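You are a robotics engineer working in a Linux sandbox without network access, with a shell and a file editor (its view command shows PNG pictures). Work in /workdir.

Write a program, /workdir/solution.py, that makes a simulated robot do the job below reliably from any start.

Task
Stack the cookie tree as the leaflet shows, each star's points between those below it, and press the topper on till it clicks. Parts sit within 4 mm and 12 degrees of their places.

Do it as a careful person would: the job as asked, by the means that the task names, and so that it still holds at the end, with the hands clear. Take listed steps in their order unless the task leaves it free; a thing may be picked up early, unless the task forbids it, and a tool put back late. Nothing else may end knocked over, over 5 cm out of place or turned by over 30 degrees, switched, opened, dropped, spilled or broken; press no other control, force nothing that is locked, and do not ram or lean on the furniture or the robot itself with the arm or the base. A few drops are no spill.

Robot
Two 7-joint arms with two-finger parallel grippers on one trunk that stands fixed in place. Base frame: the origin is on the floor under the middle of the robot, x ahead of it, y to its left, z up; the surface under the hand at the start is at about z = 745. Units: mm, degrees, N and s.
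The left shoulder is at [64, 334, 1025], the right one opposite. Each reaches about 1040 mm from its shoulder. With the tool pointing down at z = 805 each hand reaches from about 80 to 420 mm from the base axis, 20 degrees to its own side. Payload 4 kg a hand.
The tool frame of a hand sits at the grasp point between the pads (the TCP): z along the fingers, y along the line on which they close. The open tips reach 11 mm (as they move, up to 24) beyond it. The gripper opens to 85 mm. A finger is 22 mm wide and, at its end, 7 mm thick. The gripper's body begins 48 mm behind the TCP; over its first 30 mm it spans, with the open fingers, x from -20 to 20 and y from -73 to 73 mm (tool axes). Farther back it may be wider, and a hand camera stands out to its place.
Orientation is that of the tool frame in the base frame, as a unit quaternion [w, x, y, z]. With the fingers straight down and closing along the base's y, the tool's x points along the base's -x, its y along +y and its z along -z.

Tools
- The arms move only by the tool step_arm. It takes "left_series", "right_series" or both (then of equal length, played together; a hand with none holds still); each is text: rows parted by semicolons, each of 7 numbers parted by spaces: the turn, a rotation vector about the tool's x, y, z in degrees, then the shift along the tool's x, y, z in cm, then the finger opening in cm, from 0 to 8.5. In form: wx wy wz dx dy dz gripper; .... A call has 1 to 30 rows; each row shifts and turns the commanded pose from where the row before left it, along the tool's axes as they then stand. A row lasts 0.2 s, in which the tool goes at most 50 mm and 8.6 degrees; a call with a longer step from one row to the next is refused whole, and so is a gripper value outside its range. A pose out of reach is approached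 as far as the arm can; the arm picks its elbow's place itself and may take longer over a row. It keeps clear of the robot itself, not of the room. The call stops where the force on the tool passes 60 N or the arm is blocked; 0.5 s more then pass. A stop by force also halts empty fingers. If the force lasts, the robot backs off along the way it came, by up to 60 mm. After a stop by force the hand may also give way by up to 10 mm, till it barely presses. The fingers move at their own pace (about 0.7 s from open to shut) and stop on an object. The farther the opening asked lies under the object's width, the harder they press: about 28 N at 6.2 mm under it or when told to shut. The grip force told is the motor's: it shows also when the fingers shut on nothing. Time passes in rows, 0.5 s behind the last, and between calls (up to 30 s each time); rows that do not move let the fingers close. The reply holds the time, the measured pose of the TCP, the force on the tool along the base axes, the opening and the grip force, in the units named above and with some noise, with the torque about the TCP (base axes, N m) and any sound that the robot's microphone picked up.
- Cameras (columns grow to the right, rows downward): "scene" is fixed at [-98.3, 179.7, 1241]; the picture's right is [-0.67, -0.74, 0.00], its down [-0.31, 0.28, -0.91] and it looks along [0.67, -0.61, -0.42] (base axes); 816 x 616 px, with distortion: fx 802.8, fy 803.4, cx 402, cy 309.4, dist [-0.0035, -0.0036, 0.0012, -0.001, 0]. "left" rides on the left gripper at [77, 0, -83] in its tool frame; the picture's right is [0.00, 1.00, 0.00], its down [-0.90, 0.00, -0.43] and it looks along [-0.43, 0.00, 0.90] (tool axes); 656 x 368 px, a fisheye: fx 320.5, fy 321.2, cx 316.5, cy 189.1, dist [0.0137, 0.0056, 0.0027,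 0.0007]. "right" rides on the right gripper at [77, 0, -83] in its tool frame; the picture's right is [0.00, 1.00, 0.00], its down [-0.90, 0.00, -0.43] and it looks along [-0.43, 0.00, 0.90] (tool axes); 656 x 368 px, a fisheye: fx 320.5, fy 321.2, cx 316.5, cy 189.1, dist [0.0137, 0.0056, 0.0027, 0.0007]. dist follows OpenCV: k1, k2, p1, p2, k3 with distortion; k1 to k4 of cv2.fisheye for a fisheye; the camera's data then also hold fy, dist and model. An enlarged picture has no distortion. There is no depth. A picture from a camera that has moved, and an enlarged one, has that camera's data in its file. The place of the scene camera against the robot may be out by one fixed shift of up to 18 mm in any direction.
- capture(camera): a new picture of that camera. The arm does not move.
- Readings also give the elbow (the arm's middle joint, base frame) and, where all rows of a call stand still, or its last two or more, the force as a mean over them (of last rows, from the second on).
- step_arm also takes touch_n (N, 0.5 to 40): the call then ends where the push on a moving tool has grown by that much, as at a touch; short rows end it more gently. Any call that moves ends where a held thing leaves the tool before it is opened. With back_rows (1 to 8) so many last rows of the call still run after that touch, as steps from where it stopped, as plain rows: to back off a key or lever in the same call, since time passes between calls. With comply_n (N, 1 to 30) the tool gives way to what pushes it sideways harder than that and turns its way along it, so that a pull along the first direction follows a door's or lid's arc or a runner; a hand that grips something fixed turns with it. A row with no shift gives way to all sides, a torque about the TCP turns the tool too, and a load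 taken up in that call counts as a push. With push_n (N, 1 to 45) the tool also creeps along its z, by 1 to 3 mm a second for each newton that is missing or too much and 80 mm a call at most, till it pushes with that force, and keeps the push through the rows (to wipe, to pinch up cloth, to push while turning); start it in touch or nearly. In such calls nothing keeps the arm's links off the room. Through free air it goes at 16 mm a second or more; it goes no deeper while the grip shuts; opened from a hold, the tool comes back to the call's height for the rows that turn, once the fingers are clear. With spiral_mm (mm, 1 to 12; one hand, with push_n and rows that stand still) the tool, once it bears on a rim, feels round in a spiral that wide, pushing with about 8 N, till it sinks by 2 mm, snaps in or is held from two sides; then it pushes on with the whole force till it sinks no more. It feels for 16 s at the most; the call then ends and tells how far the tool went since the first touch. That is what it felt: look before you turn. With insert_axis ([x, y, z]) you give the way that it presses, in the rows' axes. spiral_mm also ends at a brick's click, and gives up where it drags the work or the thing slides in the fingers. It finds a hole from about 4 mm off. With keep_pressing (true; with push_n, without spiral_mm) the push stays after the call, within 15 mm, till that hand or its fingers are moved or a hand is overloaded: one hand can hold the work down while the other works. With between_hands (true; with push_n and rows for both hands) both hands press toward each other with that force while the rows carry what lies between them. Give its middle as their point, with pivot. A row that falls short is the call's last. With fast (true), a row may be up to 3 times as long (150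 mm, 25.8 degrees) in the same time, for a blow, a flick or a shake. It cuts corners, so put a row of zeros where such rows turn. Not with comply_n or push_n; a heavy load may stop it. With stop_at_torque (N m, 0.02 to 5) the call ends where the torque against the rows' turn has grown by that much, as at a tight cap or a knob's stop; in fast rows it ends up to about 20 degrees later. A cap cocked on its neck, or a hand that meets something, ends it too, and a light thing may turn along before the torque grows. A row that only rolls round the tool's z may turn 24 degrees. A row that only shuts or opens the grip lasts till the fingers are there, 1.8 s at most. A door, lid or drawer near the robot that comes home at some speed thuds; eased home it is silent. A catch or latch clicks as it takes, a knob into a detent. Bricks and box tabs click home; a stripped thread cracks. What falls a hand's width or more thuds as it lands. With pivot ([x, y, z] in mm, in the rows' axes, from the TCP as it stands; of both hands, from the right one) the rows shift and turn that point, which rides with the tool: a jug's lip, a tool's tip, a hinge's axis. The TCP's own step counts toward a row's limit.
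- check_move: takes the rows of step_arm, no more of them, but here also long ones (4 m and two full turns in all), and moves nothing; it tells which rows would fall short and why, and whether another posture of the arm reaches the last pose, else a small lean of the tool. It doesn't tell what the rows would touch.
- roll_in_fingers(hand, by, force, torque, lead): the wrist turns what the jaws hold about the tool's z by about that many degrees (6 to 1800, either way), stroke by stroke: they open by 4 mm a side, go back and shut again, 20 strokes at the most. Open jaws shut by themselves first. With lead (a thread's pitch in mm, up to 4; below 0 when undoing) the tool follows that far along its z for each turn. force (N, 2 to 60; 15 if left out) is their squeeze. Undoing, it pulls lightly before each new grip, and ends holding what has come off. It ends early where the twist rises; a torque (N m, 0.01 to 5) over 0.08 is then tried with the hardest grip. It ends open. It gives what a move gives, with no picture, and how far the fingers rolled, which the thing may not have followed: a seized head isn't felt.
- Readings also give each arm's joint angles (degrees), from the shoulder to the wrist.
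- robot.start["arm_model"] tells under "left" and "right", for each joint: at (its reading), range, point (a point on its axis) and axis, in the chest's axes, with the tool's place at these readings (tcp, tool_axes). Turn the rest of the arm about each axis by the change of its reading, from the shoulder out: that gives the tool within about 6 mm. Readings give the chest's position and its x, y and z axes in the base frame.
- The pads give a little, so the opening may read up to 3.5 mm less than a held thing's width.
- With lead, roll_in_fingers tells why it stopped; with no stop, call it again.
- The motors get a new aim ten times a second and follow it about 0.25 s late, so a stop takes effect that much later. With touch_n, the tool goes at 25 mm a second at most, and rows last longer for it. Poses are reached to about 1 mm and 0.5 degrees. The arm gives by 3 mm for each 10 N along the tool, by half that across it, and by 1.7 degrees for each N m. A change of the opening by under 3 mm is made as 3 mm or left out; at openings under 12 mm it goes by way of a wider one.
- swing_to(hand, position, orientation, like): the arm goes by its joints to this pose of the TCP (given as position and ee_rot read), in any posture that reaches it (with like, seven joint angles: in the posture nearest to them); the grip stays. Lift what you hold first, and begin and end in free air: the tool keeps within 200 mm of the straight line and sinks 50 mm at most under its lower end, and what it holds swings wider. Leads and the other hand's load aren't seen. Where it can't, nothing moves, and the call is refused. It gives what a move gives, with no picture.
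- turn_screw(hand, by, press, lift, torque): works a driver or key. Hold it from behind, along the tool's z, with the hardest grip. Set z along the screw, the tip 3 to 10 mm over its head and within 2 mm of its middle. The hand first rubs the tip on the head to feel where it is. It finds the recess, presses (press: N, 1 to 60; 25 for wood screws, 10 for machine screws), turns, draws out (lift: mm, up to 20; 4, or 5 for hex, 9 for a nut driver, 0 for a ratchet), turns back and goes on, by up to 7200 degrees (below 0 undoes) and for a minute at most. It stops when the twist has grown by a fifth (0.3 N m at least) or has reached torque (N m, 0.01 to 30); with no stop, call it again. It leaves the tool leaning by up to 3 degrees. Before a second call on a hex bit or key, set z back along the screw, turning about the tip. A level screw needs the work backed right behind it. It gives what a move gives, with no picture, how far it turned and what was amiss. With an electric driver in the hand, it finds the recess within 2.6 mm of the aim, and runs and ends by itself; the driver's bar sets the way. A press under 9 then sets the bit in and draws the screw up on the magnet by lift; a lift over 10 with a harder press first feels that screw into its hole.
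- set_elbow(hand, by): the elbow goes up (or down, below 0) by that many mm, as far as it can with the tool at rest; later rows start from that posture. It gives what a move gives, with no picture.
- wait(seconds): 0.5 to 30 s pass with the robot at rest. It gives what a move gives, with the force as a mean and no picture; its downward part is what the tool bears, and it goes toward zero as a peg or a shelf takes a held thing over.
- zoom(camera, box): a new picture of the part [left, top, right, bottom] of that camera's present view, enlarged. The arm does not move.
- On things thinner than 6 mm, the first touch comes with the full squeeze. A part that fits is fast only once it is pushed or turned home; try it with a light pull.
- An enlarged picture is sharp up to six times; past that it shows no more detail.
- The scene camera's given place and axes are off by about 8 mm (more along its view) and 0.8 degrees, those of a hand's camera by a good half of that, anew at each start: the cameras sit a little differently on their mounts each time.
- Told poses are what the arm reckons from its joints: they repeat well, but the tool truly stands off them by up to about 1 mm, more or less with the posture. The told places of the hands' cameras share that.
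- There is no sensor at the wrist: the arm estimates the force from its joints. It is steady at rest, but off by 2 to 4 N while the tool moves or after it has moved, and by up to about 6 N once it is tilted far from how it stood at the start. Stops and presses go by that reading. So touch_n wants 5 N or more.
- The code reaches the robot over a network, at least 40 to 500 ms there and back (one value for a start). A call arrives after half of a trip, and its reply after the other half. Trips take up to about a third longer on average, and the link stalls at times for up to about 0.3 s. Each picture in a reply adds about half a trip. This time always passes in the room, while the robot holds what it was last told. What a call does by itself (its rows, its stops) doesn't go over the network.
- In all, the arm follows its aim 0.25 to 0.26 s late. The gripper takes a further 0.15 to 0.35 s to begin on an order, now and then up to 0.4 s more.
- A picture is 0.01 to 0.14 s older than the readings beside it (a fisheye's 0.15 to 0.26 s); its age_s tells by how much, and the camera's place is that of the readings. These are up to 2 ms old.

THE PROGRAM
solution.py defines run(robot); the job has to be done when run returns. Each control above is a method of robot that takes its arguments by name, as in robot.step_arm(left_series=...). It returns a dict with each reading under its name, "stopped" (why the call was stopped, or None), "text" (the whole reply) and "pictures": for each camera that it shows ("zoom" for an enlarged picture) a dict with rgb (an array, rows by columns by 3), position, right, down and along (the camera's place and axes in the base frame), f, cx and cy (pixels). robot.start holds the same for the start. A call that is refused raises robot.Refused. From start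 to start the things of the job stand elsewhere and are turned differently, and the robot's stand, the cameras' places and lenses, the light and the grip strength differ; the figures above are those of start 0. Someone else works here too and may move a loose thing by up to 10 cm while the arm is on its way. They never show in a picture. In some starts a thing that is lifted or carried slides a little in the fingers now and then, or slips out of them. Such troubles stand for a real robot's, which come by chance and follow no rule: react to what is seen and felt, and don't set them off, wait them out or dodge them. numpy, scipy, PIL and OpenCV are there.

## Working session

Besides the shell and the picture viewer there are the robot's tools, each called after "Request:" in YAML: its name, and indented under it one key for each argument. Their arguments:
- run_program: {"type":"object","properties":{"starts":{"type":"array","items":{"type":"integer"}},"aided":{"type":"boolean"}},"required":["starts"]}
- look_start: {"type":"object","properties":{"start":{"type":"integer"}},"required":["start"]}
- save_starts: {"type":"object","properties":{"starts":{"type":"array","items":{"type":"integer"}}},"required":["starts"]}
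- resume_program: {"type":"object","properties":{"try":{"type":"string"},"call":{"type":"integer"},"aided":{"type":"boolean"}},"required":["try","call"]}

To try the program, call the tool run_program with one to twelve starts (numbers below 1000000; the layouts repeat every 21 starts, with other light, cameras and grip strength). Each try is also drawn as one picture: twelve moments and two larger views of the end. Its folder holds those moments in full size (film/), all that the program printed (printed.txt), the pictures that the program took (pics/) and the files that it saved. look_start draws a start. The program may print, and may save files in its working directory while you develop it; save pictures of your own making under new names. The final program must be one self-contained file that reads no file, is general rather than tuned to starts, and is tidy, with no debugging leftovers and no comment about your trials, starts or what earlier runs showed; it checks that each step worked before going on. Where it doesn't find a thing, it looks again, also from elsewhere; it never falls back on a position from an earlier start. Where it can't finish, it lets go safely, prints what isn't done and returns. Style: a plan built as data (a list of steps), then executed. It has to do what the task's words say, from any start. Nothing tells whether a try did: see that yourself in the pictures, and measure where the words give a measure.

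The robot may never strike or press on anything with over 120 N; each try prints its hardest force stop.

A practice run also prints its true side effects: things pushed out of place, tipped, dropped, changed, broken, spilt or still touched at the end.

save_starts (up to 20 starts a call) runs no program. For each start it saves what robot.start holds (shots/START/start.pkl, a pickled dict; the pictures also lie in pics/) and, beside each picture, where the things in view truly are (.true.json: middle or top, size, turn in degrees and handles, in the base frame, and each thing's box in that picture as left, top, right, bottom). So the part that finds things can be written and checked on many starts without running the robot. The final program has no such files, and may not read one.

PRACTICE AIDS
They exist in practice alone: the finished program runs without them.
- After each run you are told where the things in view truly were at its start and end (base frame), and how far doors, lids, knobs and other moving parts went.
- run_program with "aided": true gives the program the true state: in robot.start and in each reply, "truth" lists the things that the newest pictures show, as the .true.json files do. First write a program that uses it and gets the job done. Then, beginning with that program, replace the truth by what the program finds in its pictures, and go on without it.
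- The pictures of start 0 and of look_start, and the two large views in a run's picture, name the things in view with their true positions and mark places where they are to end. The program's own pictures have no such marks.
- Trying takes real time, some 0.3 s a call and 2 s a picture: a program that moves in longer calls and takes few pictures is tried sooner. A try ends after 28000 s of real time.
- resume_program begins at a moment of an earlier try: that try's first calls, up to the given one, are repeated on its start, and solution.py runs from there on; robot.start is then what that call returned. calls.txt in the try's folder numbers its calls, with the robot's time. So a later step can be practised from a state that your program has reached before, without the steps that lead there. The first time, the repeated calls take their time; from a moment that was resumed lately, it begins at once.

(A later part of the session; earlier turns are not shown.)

Request:
run_program:
  starts: [109,110,111,112,113,114,115,116]
  aided: true

```text
start 109: the program ran to its end; ended at 2110 s after 774 calls; force stops 0; side effects: none; picture: runs/027_start109/film.png
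truly, at the start (base frame, mm): marble cookie stand middle [562.0, -495.0, 832.0], turned -98.0 degrees; giant star cookie middle [572.0, -240.0, 766.0], turned -90.0 degrees; ring mint middle [442.0, -134.0, 751.0], turned 125.0 degrees; large star cookie middle [561.0, -764.0, 766.0], turned -76.0 degrees; ring mint middle [450.0, -346.0, 751.0], turned 0.0 degrees; broad star cookie middle [694.0, -295.0, 766.0], turned -64.0 degrees; ring mint middle [546.0, -135.0, 761.0], turned -98.0 degrees; medium star cookie middle [682.0, -707.0, 766.0], turned -50.0 degrees; ring mint middle [723.0, -429.0, 751.0], turned 126.0 degrees; small star cookie middle [687.0, -180.0, 766.0], turned -38.0 degrees; ring mint middle [448.0, -532.0, 751.0], turned 102.0 degrees; tiny star cookie middle [677.0, -822.0, 766.0], turned -24.0 degrees; ring mint middle [792.0, -751.0, 751.0], turned -69.0 degrees; gold sugar topper middle [522.0, -874.0, 781.0], turned -89.0 degrees; pale cooling board middle [627.0, -245.0, 753.0], turned -90.0 degrees
truly, at the end (base frame, mm): marble cookie stand middle [562.0, -495.0, 832.0], turned -98.0 degrees; giant star cookie middle [572.0, -240.0, 766.0], turned -90.0 degrees; ring mint middle [442.0, -134.0, 751.0], turned 125.0 degrees; large star cookie middle [561.0, -764.0, 766.0], turned -76.0 degrees; ring mint middle [450.0, -346.0, 751.0], turned 0.0 degrees; broad star cookie middle [694.0, -295.0, 766.0], turned -64.0 degrees; ring mint middle [546.0, -135.0, 761.0], turned -98.0 degrees; medium star cookie middle [682.0, -707.0, 766.0], turned -50.0 degrees; ring mint middle [723.0, -429.0, 751.0], turned 126.0 degrees; small star cookie middle [687.0, -180.0, 766.0], turned -38.0 degrees; ring mint middle [448.0, -532.0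, 751.0], turned 102.0 degrees; tiny star cookie middle [677.0, -822.0, 766.0], turned -24.0 degrees; ring mint middle [792.0, -751.0, 751.0], turned -69.0 degrees; gold sugar topper middle [547.0, -441.0, 793.0], turned 61.0 degrees; pale cooling board middle [627.0, -245.0, 753.0], turned -90.0 degrees
put on part 13, the topper: the topper cannot go on the dowel as it is held
put on part 13, the topper: INJECTED DROP topper at [ 530.5 -347.3  986.6]
put on part 13, the topper: INJECTED DROP topper at [ 540.7 -443.3 1013.6]
put on part 13, the topper: the topper had to be pushed into the open
put on part 13, the topper: the topper had to be pushed into the open
put on part 13, the topper: the topper had to be pushed into the open
put on part 13, the topper: the topper had to be pushed into the open
put on part 13, the topper: the topper had to be pushed into the open
put on part 13, the topper: the topper had to be pushed into the open
put on part 13, the topper: the topper cannot go on the dowel as it is held
put on part 13, the topper: INJECTED DROP topper at [ 558.2 -349.1  987. ]
put on part 13, the topper: the topper cannot go on the dowel as it is held
put on part 13, the topper: INJECTED DROP topper at [ 547.4 -435.7 1010.7]
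put on part 13, the topper: no topper was found that the hand can take
put on part 13, the topper: no topper was found that the hand can take
put on part 13, the topper: no topper was found that the hand can take
put on part 13, the topper: no topper was found that the hand can take
put on part 13, the topper: no topper was found that the hand can take
put on part 13, the topper: no topper was found that the hand can take
put on part 13, the topper: no topper was found that the hand can take
put on part 13, the topper: no topper was found that the hand can take
put on part 13, the topper: no topper was found that the hand can take
put on part 13, the topper: no topper was found that the hand can take
put on part 13, the topper: no topper was found that the hand can take
put on part 13, the topper: no topper was found that the hand can take
Not done: put on part 13, the topper

start 110: the program ran to its end; ended at 1603 s after 569 calls; force stops 0; side effects: none; picture: runs/027_start110/film.png
truly, at the start (base frame, mm): marble cookie stand middle [623.0, -434.0, 832.0], turned -91.0 degrees; giant star cookie middle [532.0, -173.0, 766.0], turned -101.0 degrees; ring mint middle [376.0, -451.0, 751.0], turned 179.0 degrees; large star cookie middle [558.0, -686.0, 766.0], turned -77.0 degrees; ring mint middle [515.0, -490.0, 751.0], turned -6.0 degrees; broad star cookie middle [641.0, -250.0, 766.0], turned -75.0 degrees; ring mint middle [509.0, -29.0, 758.0], turned -17.0 degrees; medium star cookie middle [680.0, -631.0, 766.0], turned -51.0 degrees; ring mint middle [555.0, -565.0, 761.0], turned -149.0 degrees; small star cookie middle [656.0, -135.0, 766.0], turned -49.0 degrees; ring mint middle [754.0, -861.0, 751.0], turned -118.0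 degrees; tiny star cookie middle [674.0, -746.0, 766.0], turned -25.0 degrees; ring mint middle [442.0, -831.0, 751.0], turned -110.0 degrees; gold sugar topper middle [519.0, -796.0, 781.0], turned -90.0 degrees; pale cooling board middle [585.0, -188.0, 753.0], turned -101.0 degrees; dark cooling board middle [613.0, -681.0, 753.0], turned -90.0 degrees
truly, at the end (base frame, mm): marble cookie stand middle [623.0, -434.0, 832.0], turned -91.0 degrees; giant star cookie middle [532.0, -173.0, 766.0], turned -101.0 degrees; ring mint middle [376.0, -451.0, 751.0], turned 179.0 degrees; large star cookie middle [558.0, -686.0, 766.0], turned -77.0 degrees; ring mint middle [515.0, -490.0, 751.0], turned -6.0 degrees; broad star cookie middle [641.0, -250.0, 766.0], turned -75.0 degrees; ring mint middle [509.0, -29.0, 758.0], turned -17.0 degrees; medium star cookie middle [680.0, -631.0, 766.0], turned -51.0 degrees; ring mint middle [555.0, -565.0, 761.0], turned -149.0 degrees; small star cookie middle [656.0, -135.0, 766.0], turned -49.0 degrees; ring mint middle [754.0, -861.0, 751.0], turned -118.0 degrees; tiny star cookie middle [674.0, -746.0, 766.0], turned -25.0 degrees; ring mint middle [442.0, -831.0, 751.0], turned -110.0 degrees; gold sugar topper middle [447.0, -923.0, 761.0], turned -137.0 degrees; dark cooling board middle [613.0, -681.0, 753.0], turned -90.0 degrees; pale cooling board middle [585.0, -188.0, 753.0], turned -101.0 degrees
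put on part 13, the topper: INJECTED DROP topper at [ 518.7 -795.7  953.3]
put on part 13, the topper: no topper was found that the hand can take
put on part 13, the topper: stopped in row 6 (right hand): the force on the tool changed by as much as was asked; the commanded pose now lies on the row's line, as far along as the tool got
put on part 13, the topper: the arm fell short
put on part 13, the topper: the arm fell short
put on part 13, the topper: stopped in row 6 (right hand): the force on the tool changed by as much as was asked; the commanded pose now lies on the row's line, as far along as the tool got
put on part 13, the topper: the arm fell short
put on part 13, the topper: no topper was found that the hand can take
put on part 13, the topper: no topper was found that the hand can take
put on part 13, the topper: the arm fell short
put on part 13, the topper: no topper was found that the hand can take
put on part 13, the topper: no topper was found that the hand can take
put on part 13, the topper: the arm fell short
put on part 13, the topper: no topper was found that the hand can take
put on part 13, the topper: the arm fell short
put on part 13, the topper: the arm fell short
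put on part 13, the topper: no topper was found that the hand can take
put on part 13, the topper: the arm fell short
put on part 13, the topper: the arm fell short
put on part 13, the topper: no topper was found that the hand can take
put on part 13, the topper: the arm fell short
put on part 13, the topper: no topper was found that the hand can take
put on part 13, the topper: stopped in row 6 (right hand): the force on the tool changed by as much as was asked; the commanded pose now lies on the row's line, as far along as the tool got
put on part 13, the topper: the arm fell short
put on part 13, the topper: stopped in row 6 (right hand): the force on the tool changed by as much as was asked; the commanded pose now lies on the row's line, as far along as the tool got
Not done: put on part 13, the topper

start 111: the program ran to its end; ended at 2158 s after 900 calls; force stops 0; side effects: none; picture: runs/027_start111/film.png
truly, at the start (base frame, mm): marble cookie stand middle [677.0, -444.0, 832.0], turned 176.0 degrees; giant star cookie middle [572.0, -190.0, 766.0], turned -90.0 degrees; ring mint middle [545.0, -392.0, 751.0], turned 115.0 degrees; large star cookie middle [572.0, -680.0, 766.0], turned -77.0 degrees; ring mint middle [389.0, -396.0, 751.0], turned 12.0 degrees; broad star cookie middle [694.0, -245.0, 766.0], turned -64.0 degrees; ring mint middle [732.0, -36.0, 751.0], turned -132.0 degrees; medium star cookie middle [694.0, -625.0, 766.0], turned -51.0 degrees; ring mint middle [533.0, -860.0, 751.0], turned 78.0 degrees; small star cookie middle [687.0, -130.0, 766.0], turned -38.0 degrees; ring mint middle [452.0, -467.0, 751.0], turned 133.0 degrees; tiny star cookie middle [687.0, -740.0, 766.0], turned -25.0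 degrees; ring mint middle [670.0, -829.0, 751.0], turned -50.0 degrees; gold sugar topper middle [532.0, -790.0, 781.0], turned -90.0 degrees; dark cooling board middle [627.0, -675.0, 753.0], turned -90.0 degrees; pale cooling board middle [627.0, -195.0, 753.0], turned -90.0 degrees
truly, at the end (base frame, mm): marble cookie stand middle [677.0, -444.0, 832.0], turned 176.0 degrees; giant star cookie middle [571.0, -183.0, 766.0], turned -70.0 degrees; ring mint middle [527.0, -389.0, 751.0], turned 144.0 degrees; large star cookie middle [572.0, -678.0, 766.0], turned -87.0 degrees; ring mint middle [389.0, -396.0, 751.0], turned 12.0 degrees; broad star cookie middle [694.0, -245.0, 766.0], turned -64.0 degrees; ring mint middle [732.0, -36.0, 751.0], turned -132.0 degrees; medium star cookie middle [693.0, -625.0, 766.0], turned -47.0 degrees; ring mint middle [533.0, -860.0, 751.0], turned 78.0 degrees; small star cookie middle [687.0, -130.0, 766.0], turned -38.0 degrees; ring mint middle [452.0, -467.0, 751.0], turned 133.0 degrees; tiny star cookie middle [687.0, -740.0, 766.0], turned -25.0 degrees; ring mint middle [670.0, -829.0, 751.0], turned -50.0 degrees; gold sugar topper middle [677.0, -444.0, 932.0], turned 31.0 degrees; dark cooling board middle [627.0, -675.0, 753.0], turned -90.0 degrees
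put on part 13, the topper: INJECTED DROP topper at [ 647.8 -559.9 1009.1]
put on part 13, the topper: INJECTED DROP topper at [ 653.  -550.9  987.4]
put on part 13, the topper: the topper cannot go on the dowel as it is held
put on part 13, the topper: INJECTED DROP topper at [ 595.  -350.4  986.8]
put on part 13, the topper: INJECTED DROP topper at [ 632.4 -393.   999.9]
put on part 13, the topper: the topper had to be pushed into the open
put on part 13, the topper: the topper cannot go on the dowel as it is held
put on part 13, the topper: stopped in row 2 (right hand): the held thing left the tool; the commanded pose is now the measured one
put on part 13, the topper: the topper cannot go on the dowel as it is held
put on part 13, the topper: the topper had to be pushed into the open
put on part 13, the topper: the topper is not in the fingers
put on part 13, the topper: the topper had to be pushed into the open
put on part 13, the topper: the topper is not where it was
put on part 13, the topper: the topper cannot go on the dowel as it is held
put on part 13, the topper: the hand met something on its way to the topper
put on part 13, the topper: the topper had to be pushed into the open
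put on part 13, the topper: the topper had to be pushed into the open
put on part 13, the topper: the topper had to be pushed into the open
put on part 13, the topper: the topper had to be pushed into the open
put on part 13, the topper: the topper cannot go on the dowel as it is held
put on part 13, the topper: INJECTED DROP topper at [ 558.8 -310.3  916.1]
The cookie tree is done.

start 112: the program ran to its end; ended at 925 s after 417 calls; force stops 0; side effects: none; picture: runs/027_start112/film.png
truly, at the start (base frame, mm): marble cookie stand middle [550.0, -533.0, 832.0], turned -92.0 degrees; giant star cookie middle [552.0, -294.0, 766.0], turned -91.0 degrees; ring mint middle [692.0, -494.0, 751.0], turned -108.0 degrees; large star cookie middle [532.0, -820.0, 766.0], turned -88.0 degrees; ring mint middle [428.0, -622.0, 751.0], turned 124.0 degrees; broad star cookie middle [673.0, -351.0, 766.0], turned -65.0 degrees; ring mint middle [768.0, -126.0, 751.0], turned 3.0 degrees; medium star cookie middle [662.0, -790.0, 766.0], turned -62.0 degrees; ring mint middle [688.0, -580.0, 751.0], turned -86.0 degrees; small star cookie middle [668.0, -236.0, 766.0], turned -39.0 degrees; ring mint middle [675.0, -696.0, 756.0], turned -27.0 degrees; tiny star cookie middle [633.0, -901.0, 766.0], turned -36.0 degrees; ring mint middle [531.0, -704.0, 761.0], turned 83.0 degrees; gold sugar topper middle [455.0, -918.0, 781.0], turned 139.0 degrees; dark cooling board middle [587.0, -826.0, 753.0], turned -101.0 degrees; pale cooling board middle [607.0, -300.0, 753.0], turned -91.0 degrees
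truly, at the end (base frame, mm): marble cookie stand middle [550.0, -533.0, 832.0], turned -92.0 degrees; giant star cookie middle [552.0, -294.0, 766.0], turned -89.0 degrees; ring mint middle [692.0, -494.0, 751.0], turned -108.0 degrees; large star cookie middle [532.0, -820.0, 766.0], turned -88.0 degrees; ring mint middle [428.0, -622.0, 751.0], turned 124.0 degrees; broad star cookie middle [673.0, -351.0, 766.0], turned -65.0 degrees; ring mint middle [768.0, -126.0, 751.0], turned 3.0 degrees; medium star cookie middle [662.0, -790.0, 766.0], turned -62.0 degrees; ring mint middle [688.0, -580.0, 751.0], turned -86.0 degrees; small star cookie middle [668.0, -236.0, 766.0], turned -39.0 degrees; ring mint middle [675.0, -696.0, 756.0], turned -27.0 degrees; tiny star cookie middle [633.0, -901.0, 766.0], turned -36.0 degrees; ring mint middle [531.0, -704.0, 761.0], turned 83.0 degrees; gold sugar topper middle [550.0, -533.0, 932.0], turned -149.0 degrees; pale cooling board middle [607.0, -300.0, 753.0], turned -91.0 degrees
put on part 13, the topper: INJECTED DROP topper at [ 536.9 -662.2  987.6]
put on part 13, the topper: the topper cannot go on the dowel as it is held
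put on part 13, the topper: INJECTED DROP topper at [ 531.1 -221.   963.1]
put on part 13, the topper: INJECTED DROP topper at [ 533.2 -219.6  916.5]
put on part 13, the topper: INJECTED DROP topper at [ 535.8 -219.6  987.6]
put on part 13, the topper: INJECTED DROP topper at [ 534.5 -266.   986.7]
put on part 13, the topper: the topper cannot go on the dowel as it is held
The cookie tree is done.

start 113: the program ran to its end; ended at 1865 s after 974 calls; force stops 0; side effects: none; picture: runs/027_start113/film.png
truly, at the start (base frame, mm): marble cookie stand middle [620.0, -531.0, 832.0], turned -102.0 degrees; giant star cookie middle [511.0, -245.0, 766.0], turned -93.0 degrees; ring mint middle [739.0, -489.0, 751.0], turned -68.0 degrees; large star cookie middle [572.0, -780.0, 766.0], turned -77.0 degrees; ring mint middle [433.0, -474.0, 751.0], turned -140.0 degrees; broad star cookie middle [631.0, -306.0, 766.0], turned -67.0 degrees; ring mint middle [762.0, -251.0, 751.0], turned -122.0 degrees; medium star cookie middle [694.0, -725.0, 766.0], turned -51.0 degrees; ring mint middle [505.0, -514.0, 751.0], turned -167.0 degrees; small star cookie middle [629.0, -190.0, 766.0], turned -41.0 degrees; ring mint middle [454.0, -786.0, 751.0], turned 10.0 degrees; tiny star cookie middle [687.0, -840.0, 766.0], turned -25.0 degrees; ring mint middle [449.0, -562.0, 751.0], turned -160.0 degrees; gold sugar topper middle [532.0, -890.0, 781.0], turned -90.0 degrees; pale cooling board middle [566.0, -253.0, 753.0], turned -93.0 degrees
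truly, at the end (base frame, mm): marble cookie stand middle [620.0, -531.0, 832.0], turned -102.0 degrees; giant star cookie middle [621.0, -530.0, 772.0], turned -150.0 degrees; ring mint middle [621.0, -532.0, 898.0], turned 61.0 degrees; large star cookie middle [621.0, -531.0, 795.0], turned -60.0 degrees; ring mint middle [621.0, -531.0, 875.0], turned 175.0 degrees; broad star cookie middle [620.0, -531.0, 818.0], turned -90.0 degrees; medium star cookie middle [621.0, -531.0, 841.0], turned -60.0 degrees; ring mint middle [621.0, -532.0, 829.0], turned 171.0 degrees; small star cookie middle [621.0, -531.0, 864.0], turned -30.0 degrees; ring mint middle [621.0, -531.0, 807.0], turned 47.0 degrees; tiny star cookie middle [621.0, -531.0, 887.0], turned 60.0 degrees; ring mint middle [621.0, -532.0, 852.0], turned -154.0 degrees; gold sugar topper middle [620.0, -531.0, 932.0], turned -150.0 degrees; pale cooling board middle [566.0, -253.0, 753.0], turned -93.0 degrees
put on part 3, the large star: INJECTED DROP large star at [ 532.6 -767.6  963.9]
put on part 3, the large star: the large star cannot go on the dowel as it is held
put on part 4, the mint: the mint is not where it was
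put on part 5, the broad star: stopped in row 10 (right hand): the held thing left the tool; the commanded pose is now the measured one
put on part 7, the medium star: INJECTED DROP medium star at [ 660.5 -711.6  874.9]
put on part 9, the small star: INJECTED DROP small star at [ 594.6 -352.7  979.7]
put on part 13, the topper: the topper cannot go on the dowel as it is held
put on part 13, the topper: INJECTED DROP topper at [ 556.6 -509.5  996.3]
put on part 13, the topper: the topper cannot go on the dowel as it is held
put on part 13, the topper: the topper cannot go on the dowel as it is held
put on part 13, the topper: the topper cannot go on the dowel as it is held
The cookie tree is done.

start 114: the program ran to its end; ended at 1388 s after 793 calls; force stops 0; side effects: none; picture: runs/027_start114/film.png
truly, at the start (base frame, mm): marble cookie stand middle [563.0, -485.0, 832.0], turned -89.0 degrees; giant star cookie middle [478.0, -217.0, 766.0], turned -72.0 degrees; ring mint middle [390.0, -566.0, 751.0], turned 1.0 degrees; large star cookie middle [572.0, -730.0, 766.0], turned -77.0 degrees; ring mint middle [418.0, -494.0, 751.0], turned -171.0 degrees; broad star cookie middle [611.0, -232.0, 766.0], turned -46.0 degrees; ring mint middle [456.0, -80.0, 758.0], turned -95.0 degrees; medium star cookie middle [694.0, -675.0, 766.0], turned -51.0 degrees; ring mint middle [718.0, -583.0, 757.0], turned -22.0 degrees; small star cookie middle [569.0, -125.0, 766.0], turned -20.0 degrees; ring mint middle [701.0, -453.0, 751.0], turned -160.0 degrees; tiny star cookie middle [687.0, -790.0, 766.0], turned -25.0 degrees; ring mint middle [556.0, -936.0, 751.0], turned -84.0 degrees; gold sugar topper middle [532.0, -840.0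, 781.0], turned -90.0 degrees; pale cooling board middle [532.0, -205.0, 753.0], turned -72.0 degrees; dark cooling board middle [627.0, -725.0, 753.0], turned -90.0 degrees
truly, at the end (base frame, mm): marble cookie stand middle [563.0, -485.0, 832.0], turned -89.0 degrees; giant star cookie middle [563.0, -484.0, 772.0], turned -90.0 degrees; ring mint middle [563.0, -484.0, 807.0], turned 0.0 degrees; large star cookie middle [563.0, -485.0, 795.0], turned -60.0 degrees; ring mint middle [564.0, -486.0, 829.0], turned 142.0 degrees; broad star cookie middle [564.0, -485.0, 818.0], turned -91.0 degrees; ring mint middle [563.0, -485.0, 852.0], turned -143.0 degrees; medium star cookie middle [564.0, -485.0, 841.0], turned -60.0 degrees; ring mint middle [564.0, -484.0, 875.0], turned 8.0 degrees; small star cookie middle [564.0, -486.0, 864.0], turned -88.0 degrees; ring mint middle [563.0, -486.0, 784.0], turned -176.0 degrees; tiny star cookie middle [564.0, -484.0, 887.0], turned -178.0 degrees; ring mint middle [563.0, -485.0, 898.0], turned -21.0 degrees; gold sugar topper middle [563.0, -485.0, 932.0], turned -150.0 degrees; pale cooling board middle [532.0, -205.0, 753.0], turned -72.0 degrees
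put on part 3, the large star: INJECTED DROP large star at [ 524.3 -740.5  895.3]
put on part 9, the small star: INJECTED DROP small star at [ 523.4 -445.3 1000.3]
put on part 9, the small star: the small star cannot go on the dowel as it is held
put on part 11, the tiny star: INJECTED DROP tiny star at [ 657.3 -772.4  927.7]
put on part 11, the tiny star: the tiny star cannot go on the dowel as it is held
put on part 12, the mint: INJECTED DROP mint at [ 556.2 -839.6  969.3]
put on part 13, the topper: INJECTED DROP topper at [ 533.6 -825.9  867.5]
The cookie tree is done.

start 115: the program ran to its end; ended at 1750 s after 675 calls; force stops 0; side effects: none; picture: runs/027_start115/film.png
truly, at the start (base frame, mm): marble cookie stand middle [540.0, -427.0, 832.0], turned -82.0 degrees; giant star cookie middle [499.0, -138.0, 766.0], turned -92.0 degrees; ring mint middle [860.0, -125.0, 751.0], turned -55.0 degrees; large star cookie middle [572.0, -680.0, 766.0], turned -77.0 degrees; ring mint middle [405.0, -352.0, 751.0], turned 118.0 degrees; broad star cookie middle [618.0, -198.0, 766.0], turned -66.0 degrees; ring mint middle [682.0, -387.0, 751.0], turned -122.0 degrees; medium star cookie middle [694.0, -625.0, 766.0], turned -51.0 degrees; ring mint middle [373.0, -693.0, 751.0], turned 115.0 degrees; small star cookie middle [616.0, -82.0, 766.0], turned -40.0 degrees; ring mint middle [855.0, -654.0, 751.0], turned -58.0 degrees; tiny star cookie middle [687.0, -740.0, 766.0], turned -25.0 degrees; ring mint middle [519.0, -883.0, 751.0], turned 152.0 degrees; gold sugar topper middle [532.0, -790.0, 781.0], turned -90.0 degrees; pale cooling board middle [554.0, -145.0, 753.0], turned -92.0 degrees
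truly, at the end (base frame, mm): marble cookie stand middle [540.0, -427.0, 832.0], turned -82.0 degrees; giant star cookie middle [499.0, -138.0, 766.0], turned -92.0 degrees; ring mint middle [860.0, -125.0, 751.0], turned -55.0 degrees; large star cookie middle [572.0, -680.0, 766.0], turned -77.0 degrees; ring mint middle [405.0, -352.0, 751.0], turned 118.0 degrees; broad star cookie middle [618.0, -198.0, 766.0], turned -66.0 degrees; ring mint middle [682.0, -387.0, 751.0], turned -122.0 degrees; medium star cookie middle [694.0, -625.0, 766.0], turned -51.0 degrees; ring mint middle [373.0, -693.0, 751.0], turned 115.0 degrees; small star cookie middle [616.0, -82.0, 766.0], turned -40.0 degrees; ring mint middle [855.0, -654.0, 751.0], turned -58.0 degrees; tiny star cookie middle [687.0, -740.0, 766.0], turned -25.0 degrees; ring mint middle [519.0, -883.0, 751.0], turned 152.0 degrees; gold sugar topper middle [749.0, -331.0, 762.0], turned -127.0 degrees; dark cooling board middle [627.0, -675.0, 753.0], turned -90.0 degrees; pale cooling board middle [554.0, -145.0, 753.0], turned -92.0 degrees
put on part 13, the topper: INJECTED DROP topper at [ 545.3 -625.   992.7]
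put on part 13, the topper: no topper was found that the hand can take
put on part 13, the topper: no topper was found that the hand can take
put on part 13, the topper: no topper was found that the hand can take
put on part 13, the topper: no topper was found that the hand can take
put on part 13, the topper: no topper was found that the hand can take
put on part 13, the topper: no topper was found that the hand can take
put on part 13, the topper: no topper was found that the hand can take
put on part 13, the topper: no topper was found that the hand can take
put on part 13, the topper: no topper was found that the hand can take
put on part 13, the topper: no topper was found that the hand can take
put on part 13, the topper: no topper was found that the hand can take
put on part 13, the topper: no topper was found that the hand can take
put on part 13, the topper: no topper was found that the hand can take
put on part 13, the topper: no topper was found that the hand can take
put on part 13, the topper: no topper was found that the hand can take
put on part 13, the topper: no topper was found that the hand can take
put on part 13, the topper: no topper was found that the hand can take
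put on part 13, the topper: no topper was found that the hand can take
put on part 13, the topper: no topper was found that the hand can take
put on part 13, the topper: no topper was found that the hand can take
put on part 13, the topper: no topper was found that the hand can take
put on part 13, the topper: no topper was found that the hand can take
put on part 13, the topper: no topper was found that the hand can take
put on part 13, the topper: no topper was found that the hand can take
Not done: put on part 13, the topper

start 116: the program ran to its end; ended at 2249 s after 832 calls; force stops 0; side effects: none; picture: runs/027_start116/film.png
truly, at the start (base frame, mm): marble cookie stand middle [579.0, -421.0, 832.0], turned -86.0 degrees; giant star cookie middle [572.0, -190.0, 766.0], turned -90.0 degrees; ring mint middle [425.0, -314.0, 751.0], turned 127.0 degrees; large star cookie middle [563.0, -671.0, 766.0], turned -81.0 degrees; ring mint middle [735.0, -429.0, 751.0], turned -26.0 degrees; broad star cookie middle [694.0, -245.0, 766.0], turned -64.0 degrees; ring mint middle [499.0, -14.0, 751.0], turned 38.0 degrees; medium star cookie middle [688.0, -624.0, 766.0], turned -55.0 degrees; ring mint middle [542.0, -864.0, 751.0], turned -119.0 degrees; small star cookie middle [687.0, -130.0, 766.0], turned -38.0 degrees; ring mint middle [342.0, -452.0, 751.0], turned 69.0 degrees; tiny star cookie middle [674.0, -738.0, 766.0], turned -29.0 degrees; ring mint middle [812.0, -731.0, 751.0], turned 111.0 degrees; gold sugar topper middle [516.0, -778.0, 781.0], turned -94.0 degrees; dark cooling board middle [618.0, -669.0, 753.0], turned -94.0 degrees; pale cooling board middle [627.0, -195.0, 753.0], turned -90.0 degrees
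truly, at the end (base frame, mm): marble cookie stand middle [579.0, -421.0, 832.0], turned -86.0 degrees; giant star cookie middle [569.0, -196.0, 766.0], turned -89.0 degrees; ring mint middle [424.0, -313.0, 751.0], turned 127.0 degrees; large star cookie middle [563.0, -671.0, 766.0], turned -81.0 degrees; ring mint middle [735.0, -429.0, 751.0], turned -26.0 degrees; broad star cookie middle [694.0, -245.0, 766.0], turned -64.0 degrees; ring mint middle [499.0, -14.0, 751.0], turned 38.0 degrees; medium star cookie middle [694.0, -631.0, 766.0], turned -36.0 degrees; ring mint middle [542.0, -864.0, 751.0], turned -119.0 degrees; small star cookie middle [687.0, -130.0, 766.0], turned -38.0 degrees; ring mint middle [342.0, -452.0, 751.0], turned 69.0 degrees; tiny star cookie middle [674.0, -738.0, 766.0], turned -29.0 degrees; ring mint middle [812.0, -731.0, 751.0], turned 111.0 degrees; gold sugar topper middle [593.0, -132.0, 764.0], turned 40.0 degrees; pale cooling board middle [627.0, -195.0, 753.0], turned -90.0 degrees; cookie tree leaflet middle [876.0, -435.0, 878.0], turned -90.0 degrees
put on part 13, the topper: INJECTED DROP topper at [ 585.6 -499.6 1017.3]
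put on part 13, the topper: the topper cannot go on the dowel as it is held
put on part 13, the topper: INJECTED DROP topper at [ 533.2 -184.7  987.4]
put on part 13, the topper: no topper was found that the hand can take
put on part 13, the topper: no topper was found that the hand can take
put on part 13, the topper: the topper had to be pushed into the open
put on part 13, the topper: the topper had to be pushed into the open
put on part 13, the topper: the topper cannot go on the dowel as it is held
put on part 13, the topper: INJECTED DROP topper at [ 533.9 -293.7  987.5]
put on part 13, the topper: the topper cannot go on the dowel as it is held
put on part 13, the topper: the hand met something on its way to the topper
put on part 13, the topper: the hand met something on its way to the topper
put on part 13, the topper: the hand met something on its way to the topper
put on part 13, the topper: the hand met something on its way to the topper
put on part 13, the topper: the hand met something on its way to the topper
put on part 13, the topper: the hand met something on its way to the topper
put on part 13, the topper: the hand met something on its way to the topper
put on part 13, the topper: the hand met something on its way to the topper
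put on part 13, the topper: the hand met something on its way to the topper
put on part 13, the topper: the hand met something on its way to the topper
put on part 13, the topper: the hand met something on its way to the topper
put on part 13, the topper: the hand met something on its way to the topper
put on part 13, the topper: the hand met something on its way to the topper
```

```bash
cd /workdir; cat dev/log.sh; dev/log.sh runs/027_start110 'TROUBLE|=====|SEATED|CHANGE|inspect|SET|grasps|SHOVES' 200 | tail -n +14 | head -60
```

```text
#!/bin/sh
# usage: log.sh rundir pattern
grep -v '   \. ' $1/log.txt | grep -E "${2:-.}" | sed -E 's/  +/ /g; s/\[ /[/g; s/ \]/]/g' | cut -c1-${3:-200}
[189.0 c85] inspect [374. -450. 745.] ('mint', '[376.3 -451.3 749.6] y-1.2 l0.0') | ring mint [376.0, -451.0, 751.0] y179.0 t0
[200.0 c90] inspect [752. -861. 745.] ('mint', '[755.1 -861.6 750.4] y-0.4 l1.8') | ring mint [754.0, -861.0, 751.0] y-118.0 t0
[212.4 c95] inspect [512. -30. 745.] ('mint', '[509.9 -29.3 757.4] y80.4 l53.9') | ring mint [509.0, -29.0, 758.0] y-17.0 t54
[212.4 c95] ===== fake tree (real 308)
[212.4 c95] ===== put on part 13, the topper (real 308)
[212.4 c95] grasps topper 7 ('[518.9 -797.2 754.8] y89.9 l0.0', 'hand', '[518.9 -797.2 802.8] y89.9 l180.0', 'grip', 0, 'cost', 3.0)
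[245.4 c110] TROUBLE INJECTED DROP topper at [518.7 -795.7 953.3] pic 44 last fit (0.94, '[518.9 -795.3 774.6] y89.3 l0.3')
[257.8 c118] inspect [623.3 -434.7 903.9] None None
[306.7 c135] inspect [437.2 -904.1 745.] None None
[306.7 c135] grasps topper 0 []
[306.7 c135] TROUBLE no topper was found that the hand can take pic 54 last fit (0.28, '[443.1 -945.9 745.2] y-4.0 l96.2')
[328.4 c141] inspect [623.3 -434.7 903.9] None None
[378.9 c158] inspect [437.1 -905.9 745.] ('topper', '[428.2 -940. 755.5] y-157.1 l77.9') | gold suga [447.0, -923.0, 761.0] y-137.0 t76
[378.9 c158] grasps topper 0 []
[378.9 c158] SHOVES topper 61 ('[402.4 -963.3 780.9] y0.0 l125.0', array([30., 52., 0.]), np.float64(23.774624241916314))
[404.4 c161] TROUBLE stopped in row 6 (right hand): the force on the tool changed by as much as was asked; the commanded pose now lies on the row's line, as far along as the tool got pic 64 last fit (
[429.1 c172] TROUBLE the arm fell short pic 68 last fit (0.26, '[430.2 -933.1 753.8] y49.6 l80.8')
[450.9 c183] TROUBLE the arm fell short pic 72 last fit (0.26, '[430.2 -933.1 753.8] y49.6 l80.8')
[488.0 c202] inspect [437.6 -906. 745.] ('topper', '[428.8 -940.8 753.7] y-156.8 l77.6') | gold suga [447.0, -923.0, 761.0] y-137.0 t76
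[488.0 c202] grasps topper 0 []
[488.0 c202] SHOVES topper 56 ('[403. -964.2 780.2] y0.0 l125.0', array([30., 52., 0.]), np.float64(23.974637696557387))
[513.5 c205] TROUBLE stopped in row 6 (right hand): the force on the tool changed by as much as was asked; the commanded pose now lies on the row's line, as far along as the tool got pic 80 last fit (
[538.5 c216] TROUBLE the arm fell short pic 84 last fit (0.25, '[455.3 -907.4 786.7] y-154.5 l116.5')
[576.2 c235] inspect [436.3 -905.6 745.] None None
[576.2 c235] grasps topper 0 []
[576.2 c235] TROUBLE no topper was found that the hand can take pic 92 last fit (0.3, '[439. -943. 751.7] y-134.9 l97.1')
[601.0 c241] inspect [623.3 -434.7 903.9] None None
[655.1 c259] inspect [438.3 -905.6 745.] None None
[655.1 c259] grasps topper 0 []
[655.1 c259] TROUBLE no topper was found that the hand can take pic 102 last fit (0.27, '[460.6 -907.2 760.8] y-127.4 l85.6')
[677.2 c265] inspect [623.3 -434.7 903.9] None None
[716.1 c275] TROUBLE the arm fell short pic 108 last fit (0.23, '[679.6 -449. 813.8] y-218.7 l115.4')
[724.1 c281] inspect [623.3 -434.7 903.9] None None
[773.6 c298] inspect [436.2 -906.2 745.] None None
[773.6 c298] grasps topper 0 []
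[773.6 c298] TROUBLE no topper was found that the hand can take pic 118 last fit (0.32, '[422.9 -939.6 762.] y-223.3 l74.6')
[798.0 c304] inspect [623.3 -434.7 903.9] None None
[851.2 c322] inspect [437.9 -905.7 745.] None None
[851.2 c322] grasps topper 0 []
[851.2 c322] TROUBLE no topper was found that the hand can take pic 128 last fit (0.28, '[460.6 -909.8 758.3] y-125.8 l84.5')
[874.2 c328] inspect [623.3 -434.7 903.9] None None
[912.6 c338] TROUBLE the arm fell short pic 134 last fit (0.2, '[626.3 -419.7 917.4] y-141.5 l120.1')
[920.8 c344] inspect [623.3 -434.7 903.9] None None
[970.8 c361] inspect [436.5 -906.5 745.] None None
[970.8 c361] grasps topper 0 []
[970.8 c361] TROUBLE no topper was found that the hand can take pic 144 last fit (0.28, '[434.6 -939.2 755.7] y-134.9 l98.7')
[994.5 c367] inspect [623.3 -434.7 903.9] None None
[1027.8 c376] TROUBLE the arm fell short pic 150 last fit (0.2, '[598.9 -369.6 865.9] y-42.9 l99.2')
[1038.6 c382] inspect [623.3 -434.7 903.9] None None
[1074.4 c391] TROUBLE the arm fell short pic 156 last fit (0.17, '[647.6 -468.2 814.3] y-166.4 l80.3')
[1082.5 c397] inspect [623.3 -434.7 903.9] None None
[1133.5 c414] inspect [437.3 -906.2 745.] None None
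[1133.5 c414] grasps topper 0 []
[1133.5 c414] TROUBLE no topper was found that the hand can take pic 166 last fit (0.31, '[439.3 -943.2 751.] y-134.5 l97.0')
[1156.0 c420] inspect [623.3 -434.7 903.9] None None
[1188.5 c429] TROUBLE the arm fell short pic 172 last fit (0.22, '[603.9 -466.7 985.9] y-27.6 l87.4')
[1198.8 c435] inspect [623.3 -434.7 903.9] None None
[1233.9 c444] TROUBLE the arm fell short pic 178 last fit (0.15, '[574.9 -436.6 804.] y-86.3 l95.8')
[1242.3 c450] inspect [623.3 -434.7 903.9] None None
[1291.0 c467] inspect [437.9 -905.2 745.] None None
```

```bash
cd /workdir && dev/log.sh runs/027_start115 'TROUBLE|=====|SEATED|CHANGE|inspect|SET|grasps|SHOVES' 200 | tail -n +14 | head -30; echo; dev/log.sh runs/027_start109 'TROUBLE|=====|SEATED|CHANGE|inspect|SET|grasps|SHOVES' 200 | tail -n +14 | head -90
```

```text
[170.2 c87] inspect [683. -390. 745.] ('mint', '[682.4 -388.9 751.2] y-0.9 l0.0') | ring mint [682.0, -387.0, 751.0] y-122.0 t0
[178.4 c92] inspect [860. -126. 745.] ('mint', '[862.2 -125.9 751.9] y0.3 l0.0') | ring mint [860.0, -125.0, 751.0] y-55.0 t0
[188.6 c96] inspect [518. -885. 745.] ('mint', '[519.3 -885.4 750.9] y0.6 l0.0') | ring mint [519.0, -883.0, 751.0] y152.0 t0
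[204.3 c101] inspect [854. -657. 745.] ('mint', '[857.8 -654.7 748.9] y1.0 l2.4') | ring mint [855.0, -654.0, 751.0] y-58.0 t0
[204.3 c101] ===== fake tree (real 335)
[204.3 c101] ===== put on part 13, the topper (real 335)
[204.3 c101] grasps topper 7 ('[532.6 -792.2 754.8] y89.5 l0.0', 'hand', '[532.6 -792.2 802.8] y89.5 l180.0', 'grip', 0, 'cost', 2.9)
[231.3 c116] TROUBLE INJECTED DROP topper at [545.3 -625. 992.7] pic 46 last fit (0.9, '[532.5 -789.9 774.5] y89.4 l0.6')
[240.9 c124] inspect [541.3 -429.3 903.7] None None
[280.4 c141] inspect [739.6 -323.1 745.] None None
[280.4 c141] grasps topper 0 []
[280.4 c141] TROUBLE no topper was found that the hand can take pic 56 last fit (0.3, '[715.8 -334.9 839.8] y-97.1 l121.2')
[301.1 c147] inspect [541.3 -429.3 903.7] None None
[341.0 c164] inspect [740.5 -324.4 745.] None None
[341.0 c164] grasps topper 0 []
[341.0 c164] TROUBLE no topper was found that the hand can take pic 66 last fit (0.16, '[850.6 -250. 596.5] y-118.3 l117.1')
[360.4 c170] inspect [541.3 -429.3 903.7] None None
[400.0 c187] inspect [741.4 -323.4 745.] None None
[400.0 c187] grasps topper 0 []
[400.0 c187] TROUBLE no topper was found that the hand can take pic 76 last fit (0.3, '[767.5 -309.6 755.3] y-175.2 l98.3')
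[417.7 c193] inspect [541.3 -429.3 903.7] None None
[458.8 c210] inspect [739. -323.5 745.] None None
[458.8 c210] grasps topper 0 []
[458.8 c210] TROUBLE no topper was found that the hand can take pic 86 last fit (0.27, '[765.8 -306.2 752.9] y-104.4 l94.9')
[481.1 c216] inspect [541.3 -429.3 903.7] None None
[526.3 c233] inspect [741.3 -324.6 745.] None None
[526.3 c233] grasps topper 0 []
[526.3 c233] TROUBLE no topper was found that the hand can take pic 96 last fit (0.29, '[761.7 -313.4 769.6] y-167.3 l122.5')
[548.0 c239] inspect [541.3 -429.3 903.7] None None
[589.4 c256] inspect [741.7 -323. 745.] None None

[175.1 c86] inspect [449. -348. 745.] ('mint', '[449.4 -344.8 751.4] y-0.1 l0.0') | ring mint [450.0, -346.0, 751.0] y0.0 t0
[184.4 c91] inspect [440. -135. 745.] ('mint', '[441.7 -134. 750.2] y-0.7 l0.0') | ring mint [442.0, -134.0, 751.0] y125.0 t0
[195.7 c96] inspect [788. -750. 745.] ('mint', '[792.2 -749.8 751.3] y-0.2 l2.6') | ring mint [792.0, -751.0, 751.0] y-69.0 t0
[195.7 c96] ===== fake tree (real 319)
[195.7 c96] ===== put on part 13, the topper (real 319)
[195.7 c96] grasps topper 5 ('[523.4 -874.7 754.7] y-89.2 l0.0', 'hand', '[523.3 -865.1 804.] y-269.2 l148.0', 'grip', 8, 'cost', 50.4)
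[224.6 c109] TROUBLE the topper cannot go on the dowel as it is held pic 44 last fit (0.85, '[521.5 -873.7 774.5] y-88.6 l0.2')
[229.2 c110] SET DOWN
[263.1 c123] inspect [561.2 -495.9 903.9] None None
[310.4 c140] inspect [531.5 -337.1 755.1] ('topper', '[530.5 -340.2 754.3] y-239.9 l0.0') | gold suga [531.0, -340.0, 781.0] y-60.0 t0
[310.4 c140] grasps topper 9 ('[530.5 -340.2 755.1] y-239.9 l0.0', 'hand', '[530.5 -340.2 803.1] y-239.9 l180.0', 'grip', 0, 'cost', 0.7)
[336.4 c155] TROUBLE INJECTED DROP topper at [530.5 -347.3 986.6] pic 58 last fit (0.86, '[529.5 -339.3 773.1] y-240.2 l0.7')
[347.7 c163] inspect [561.2 -495.9 903.9] None None
[393.5 c180] inspect [530.4 -350.1 754.9] ('topper', '[530.1 -352.7 755.4] y-242.2 l0.0') | gold suga [531.0, -353.0, 781.0] y-62.0 t0
[393.5 c180] grasps topper 7 ('[530.1 -352.7 755.4] y-242.2 l0.0', 'hand', '[530.1 -352.7 803.4] y-242.2 l180.0', 'grip', 0, 'cost', 0.7)
[421.9 c195] TROUBLE INJECTED DROP topper at [540.7 -443.3 1013.6] pic 72 last fit (0.85, '[529.9 -351.6 773.3] y-242.2 l0.2')
[432.1 c203] inspect [561.2 -495.9 903.9] None None
[475.7 c220] inspect [520.6 -415.2 745.] ('topper', '[516.4 -422.6 754.] y-96.5 l97.7') | gold suga [539.0, -412.0, 754.0] y116.0 t98
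[475.7 c220] grasps topper 0 []
[475.7 c220] SHOVES topper 3 ('[582.9 -394.7 772.8] y-90.0 l140.0', array([-60., 0., 0.]), np.float64(22.442553167590773))
[513.7 c225] TROUBLE the topper had to be pushed into the open pic 82 last fit (0.51, '[515.9 -423.1 753.4] y27.1 l90.5')
[530.5 c232] inspect [561.2 -495.9 903.9] None None
[578.5 c249] inspect [487.4 -403.8 745.] ('topper', '[480.8 -434.5 755.5] y-10.2 l97.9') | gold suga [499.0, -416.0, 754.0] y137.0 t98
[578.5 c249] grasps topper 0 []
[578.5 c249] SHOVES topper 5 ('[491.8 -385.7 780.2] y-60.0 l125.0', array([-30., -52., 0.]), np.float64(21.066245259227514))
[613.1 c253] TROUBLE the topper had to be pushed into the open pic 92 last fit (0.37, '[508.2 -380.3 760.5] y-264.1 l97.5')
[627.4 c259] inspect [561.2 -495.9 903.9] None None
[677.0 c276] inspect [487.9 -430.4 745.] ('topper', '[488.7 -445.5 755.2] y-74.4 l97.8') | gold suga [503.0, -425.0, 754.0] y145.0 t98
[677.0 c276] grasps topper 0 []
[677.0 c276] SHOVES topper 4 ('[541.9 -389. 772.8] y-90.0 l140.0', array([-52., -30., 0.]), np.float64(19.152039834940883))
[714.7 c281] TROUBLE the topper had to be pushed into the open pic 102 last fit (0.76, '[488.4 -445.6 756.1] y-69.1 l98.4')
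[727.3 c287] inspect [561.2 -495.9 903.9] None None
[779.6 c305] inspect [474.5 -433.9 745.] ('topper', '[472.8 -452.9 755.2] y-70.1 l97.8') | gold suga [487.0, -432.0, 754.0] y146.0 t98
[779.6 c305] grasps topper 0 []
[779.6 c305] SHOVES topper 13 ('[526. -396.5 772.8] y-90.0 l140.0', array([-52., -30., 0.]), np.float64(19.078478019464107))
[817.4 c310] TROUBLE the topper had to be pushed into the open pic 112 last fit (0.69, '[472.5 -453.6 757.4] y-65.6 l98.9')
[829.4 c316] inspect [561.2 -495.9 903.9] None None
[881.9 c334] inspect [454.6 -444.8 745.] ('topper', '[455. -462.8 754.5] y-64.9 l97.6') | gold suga [469.0, -442.0, 754.0] y148.0 t98
[881.9 c334] grasps topper 0 []
[881.9 c334] SHOVES topper 29 ('[506.9 -406. 772.8] y-90.0 l140.0', array([-52., -30., 0.]), np.float64(16.176695660551264))
[917.3 c338] TROUBLE the topper had to be pushed into the open pic 122 last fit (0.81, '[455. -462.8 754.5] y-64.9 l97.6')
[930.7 c344] inspect [561.2 -495.9 903.9] None None
[983.1 c361] inspect [442.6 -472.8 745.] ('topper', '[439.6 -470.5 755.5] y-72.3 l97.6') | gold suga [453.0, -449.0, 754.0] y149.0 t98
[983.1 c361] grasps topper 0 []
[983.1 c361] SHOVES topper 40 ('[491.2 -413.7 772.8] y-90.0 l140.0', array([-52., -30., 0.]), np.float64(18.160775176894628))
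[1015.7 c365] TROUBLE the topper had to be pushed into the open pic 132 last fit (0.44, '[477.2 -466.9 754.4] y-35.3 l91.5')
[1027.4 c371] inspect [561.2 -495.9 903.9] None None
[1079.0 c389] inspect [404.7 -477.1 745.] ('topper', '[396. -471.2 755.2] y-81.5 l97.8') | gold suga [415.0, -455.0, 754.0] y131.0 t98
[1079.0 c389] grasps topper 5 ('[396. -471.2 757.2] y-81.5 l97.8', 'hand', '[426.9 -445.9 771.6] y-138.8 l170.7', 'grip', 4, 'cost', 53.7)
[1119.1 c401] TROUBLE the topper cannot go on the dowel as it is held pic 146 last fit (0.86, '[392.9 -472.5 776.6] y-67.7 l97.9')
[1123.8 c402] SET DOWN
[1165.6 c416] inspect [561.2 -495.9 903.9] None None
[1209.5 c433] inspect [563.7 -324.4 754.9] ('topper', '[561.4 -326.3 752.3] y-183.1 l0.0') | gold suga [562.0, -327.0, 781.0] y-3.0 t0
[1209.5 c433] grasps topper 5 ('[561.4 -326.3 754.9] y-183.1 l0.0', 'hand', '[561.4 -326.3 802.9] y-183.1 l180.0', 'grip', 0, 'cost', 1.3)
[1236.4 c448] TROUBLE INJECTED DROP topper at [558.2 -349.1 987.] pic 160 last fit (0.85, '[560.4 -326.7 774.6] y-183.6 l0.8')
[1246.8 c456] inspect [561.2 -495.9 903.9] None None
[1296.7 c473] inspect [584.2 -329.4 754.8] ('topper', '[576.1 -353.6 765.1] y-78.9 l97.8') | gold suga [593.0, -333.0, 764.0] y-39.0 t98
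[1296.7 c473] grasps topper 2 ('[576.1 -353.6 767.] y-78.9 l97.8', 'hand', '[604.7 -320.9 782.3] y-128.9 l143.6', 'grip', 3, 'cost', 53.9)
[1327.3 c484] TROUBLE the topper cannot go on the dowel as it is held pic 174 last fit (0.84, '[576. -355.4 787.] y-76.3 l97.7')
[1331.8 c485] SET DOWN
[1375.6 c499] inspect [561.2 -495.9 903.9] None None
[1420.8 c516] inspect [559.5 -339.3 755.1] ('topper', '[560.4 -338.9 753.6] y-0.5 l0.0') | gold suga [561.0, -340.0, 781.0] y179.0 t0
[1420.8 c516] grasps topper 5 ('[560.4 -338.9 755.1] y-180.5 l0.0', 'hand', '[560.4 -338.9 803.1] y-180.5 l180.0', 'grip', 0, 'cost', 1.3)
[1451.4 c531] TROUBLE INJECTED DROP topper at [547.4 -435.7 1010.7] pic 188 last fit (0.85, '[559.5 -340. 774.7] y-180.7 l0.2')
[1461.9 c539] inspect [561.2 -495.9 903.9] None None
[1494.0 c551] grasps topper 0 []
[1494.0 c551] TROUBLE no topper was found that the hand can take pic 196 last fit (0.49, '[624.2 -248.5 750.] y89.7 l0.0')
[1504.9 c557] inspect [561.2 -495.9 903.9] None None
[1551.7 c574] inspect [571.6 -401.4 745.] None None
[1551.7 c574] grasps topper 0 []
[1551.7 c574] TROUBLE no topper was found that the hand can take pic 206 last fit (0.15, '[611.3 -369.8 790.2] y-151.6 l80.3')
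[1572.3 c580] inspect [561.2 -495.9 903.9] None None
[1608.8 c592] grasps topper 0 []
[1608.8 c592] TROUBLE no topper was found that the hand can take pic 214 last fit (0.45, '[623.7 -249.1 750.] y89.8 l0.0')
[1619.7 c598] inspect [561.2 -495.9 903.9] None None
[1653.0 c610] grasps topper 0 []
[1653.0 c610] TROUBLE no topper was found that the hand can take pic 222 last fit (0.49, '[624.9 -247.9 749.9] y89.9 l0.0')
[1663.8 c616] inspect [561.2 -495.9 903.9] None None
[1709.5 c633] inspect [572.4 -403.1 745.] None None
[1709.5 c633] grasps topper 0 []
[1709.5 c633] TROUBLE no topper was found that the hand can take pic 232 last fit (0.17, '[545.3 -372. 771.7] y-101.9 l96.8')
[1732.1 c639] inspect [561.2 -495.9 903.9] None None
[1771.0 c651] grasps topper 0 []
[1771.0 c651] TROUBLE no topper was found that the hand can take pic 240 last fit (0.48, '[623.3 -246.8 750.1] y89.9 l0.0')
[1784.9 c657] inspect [561.2 -495.9 903.9] None None
[1824.6 c670] grasps topper 0 []
[1824.6 c670] TROUBLE no topper was found that the hand can take pic 248 last fit (0.47, '[624.9 -247.4 749.9] y89.6 l0.0')
[1835.5 c676] inspect [561.2 -495.9 903.9] None None
[1879.2 c693] inspect [572.6 -404.6 745.] None None
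[1879.2 c693] grasps topper 0 []
```

```bash
cd /workdir && cat dev/ov.py; python3 dev/ov.py 027_start115:55,56,65,66 027_start110:53,54,63,64 027_start109:205,206,231,232; ls runs/027_start115/pics | sed -n 48,58p
```

```text
import sys,cv2,numpy as np,glob
def sheet(items,out,cols=4,w=400):
    ims=[]
    for run,i in items:
        f=f'/workdir/runs/{run}/o{int(i):03d}.jpg'
        im=cv2.imread(f)
        if im is None:
            fs=[f for f in sorted(glob.glob(f'/workdir/runs/{run}/pics/*.png'),key=lambda f:int(f.split('/')[-1].split('_')[0])) if '/000_' not in f]; im=cv2.imread(fs[int(i)-1])
        s=w/max(im.shape[:2]); im=cv2.resize(im,None,fx=s,fy=s,interpolation=cv2.INTER_AREA); c=np.zeros((w,w,3),np.uint8); c[:im.shape[0],:im.shape[1]]=im
        cv2.putText(c,f'{run[4:]} #{i}',(4,16),0,.5,(255,255,255),1); ims.append(c)
    while len(ims)%cols: ims.append(np.zeros((w,w,3),np.uint8))
    cv2.imwrite(out,np.vstack([np.hstack(ims[k:k+cols]) for k in range(0,len(ims),cols)]))
if __name__=='__main__':
    items=[]
    for a in sys.argv[1:]:
        r,l=a.split(':'); items+=[(r,i) for i in l.split(',')]
    sheet(items,'/tmp/s.png')
063_zoom.png
065_zoom.json
065_zoom.png
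069_zoom.json
069_zoom.png
071_zoom.json
071_zoom.png
075_zoom.json
075_zoom.png
077_zoom.json
077_zoom.png
```

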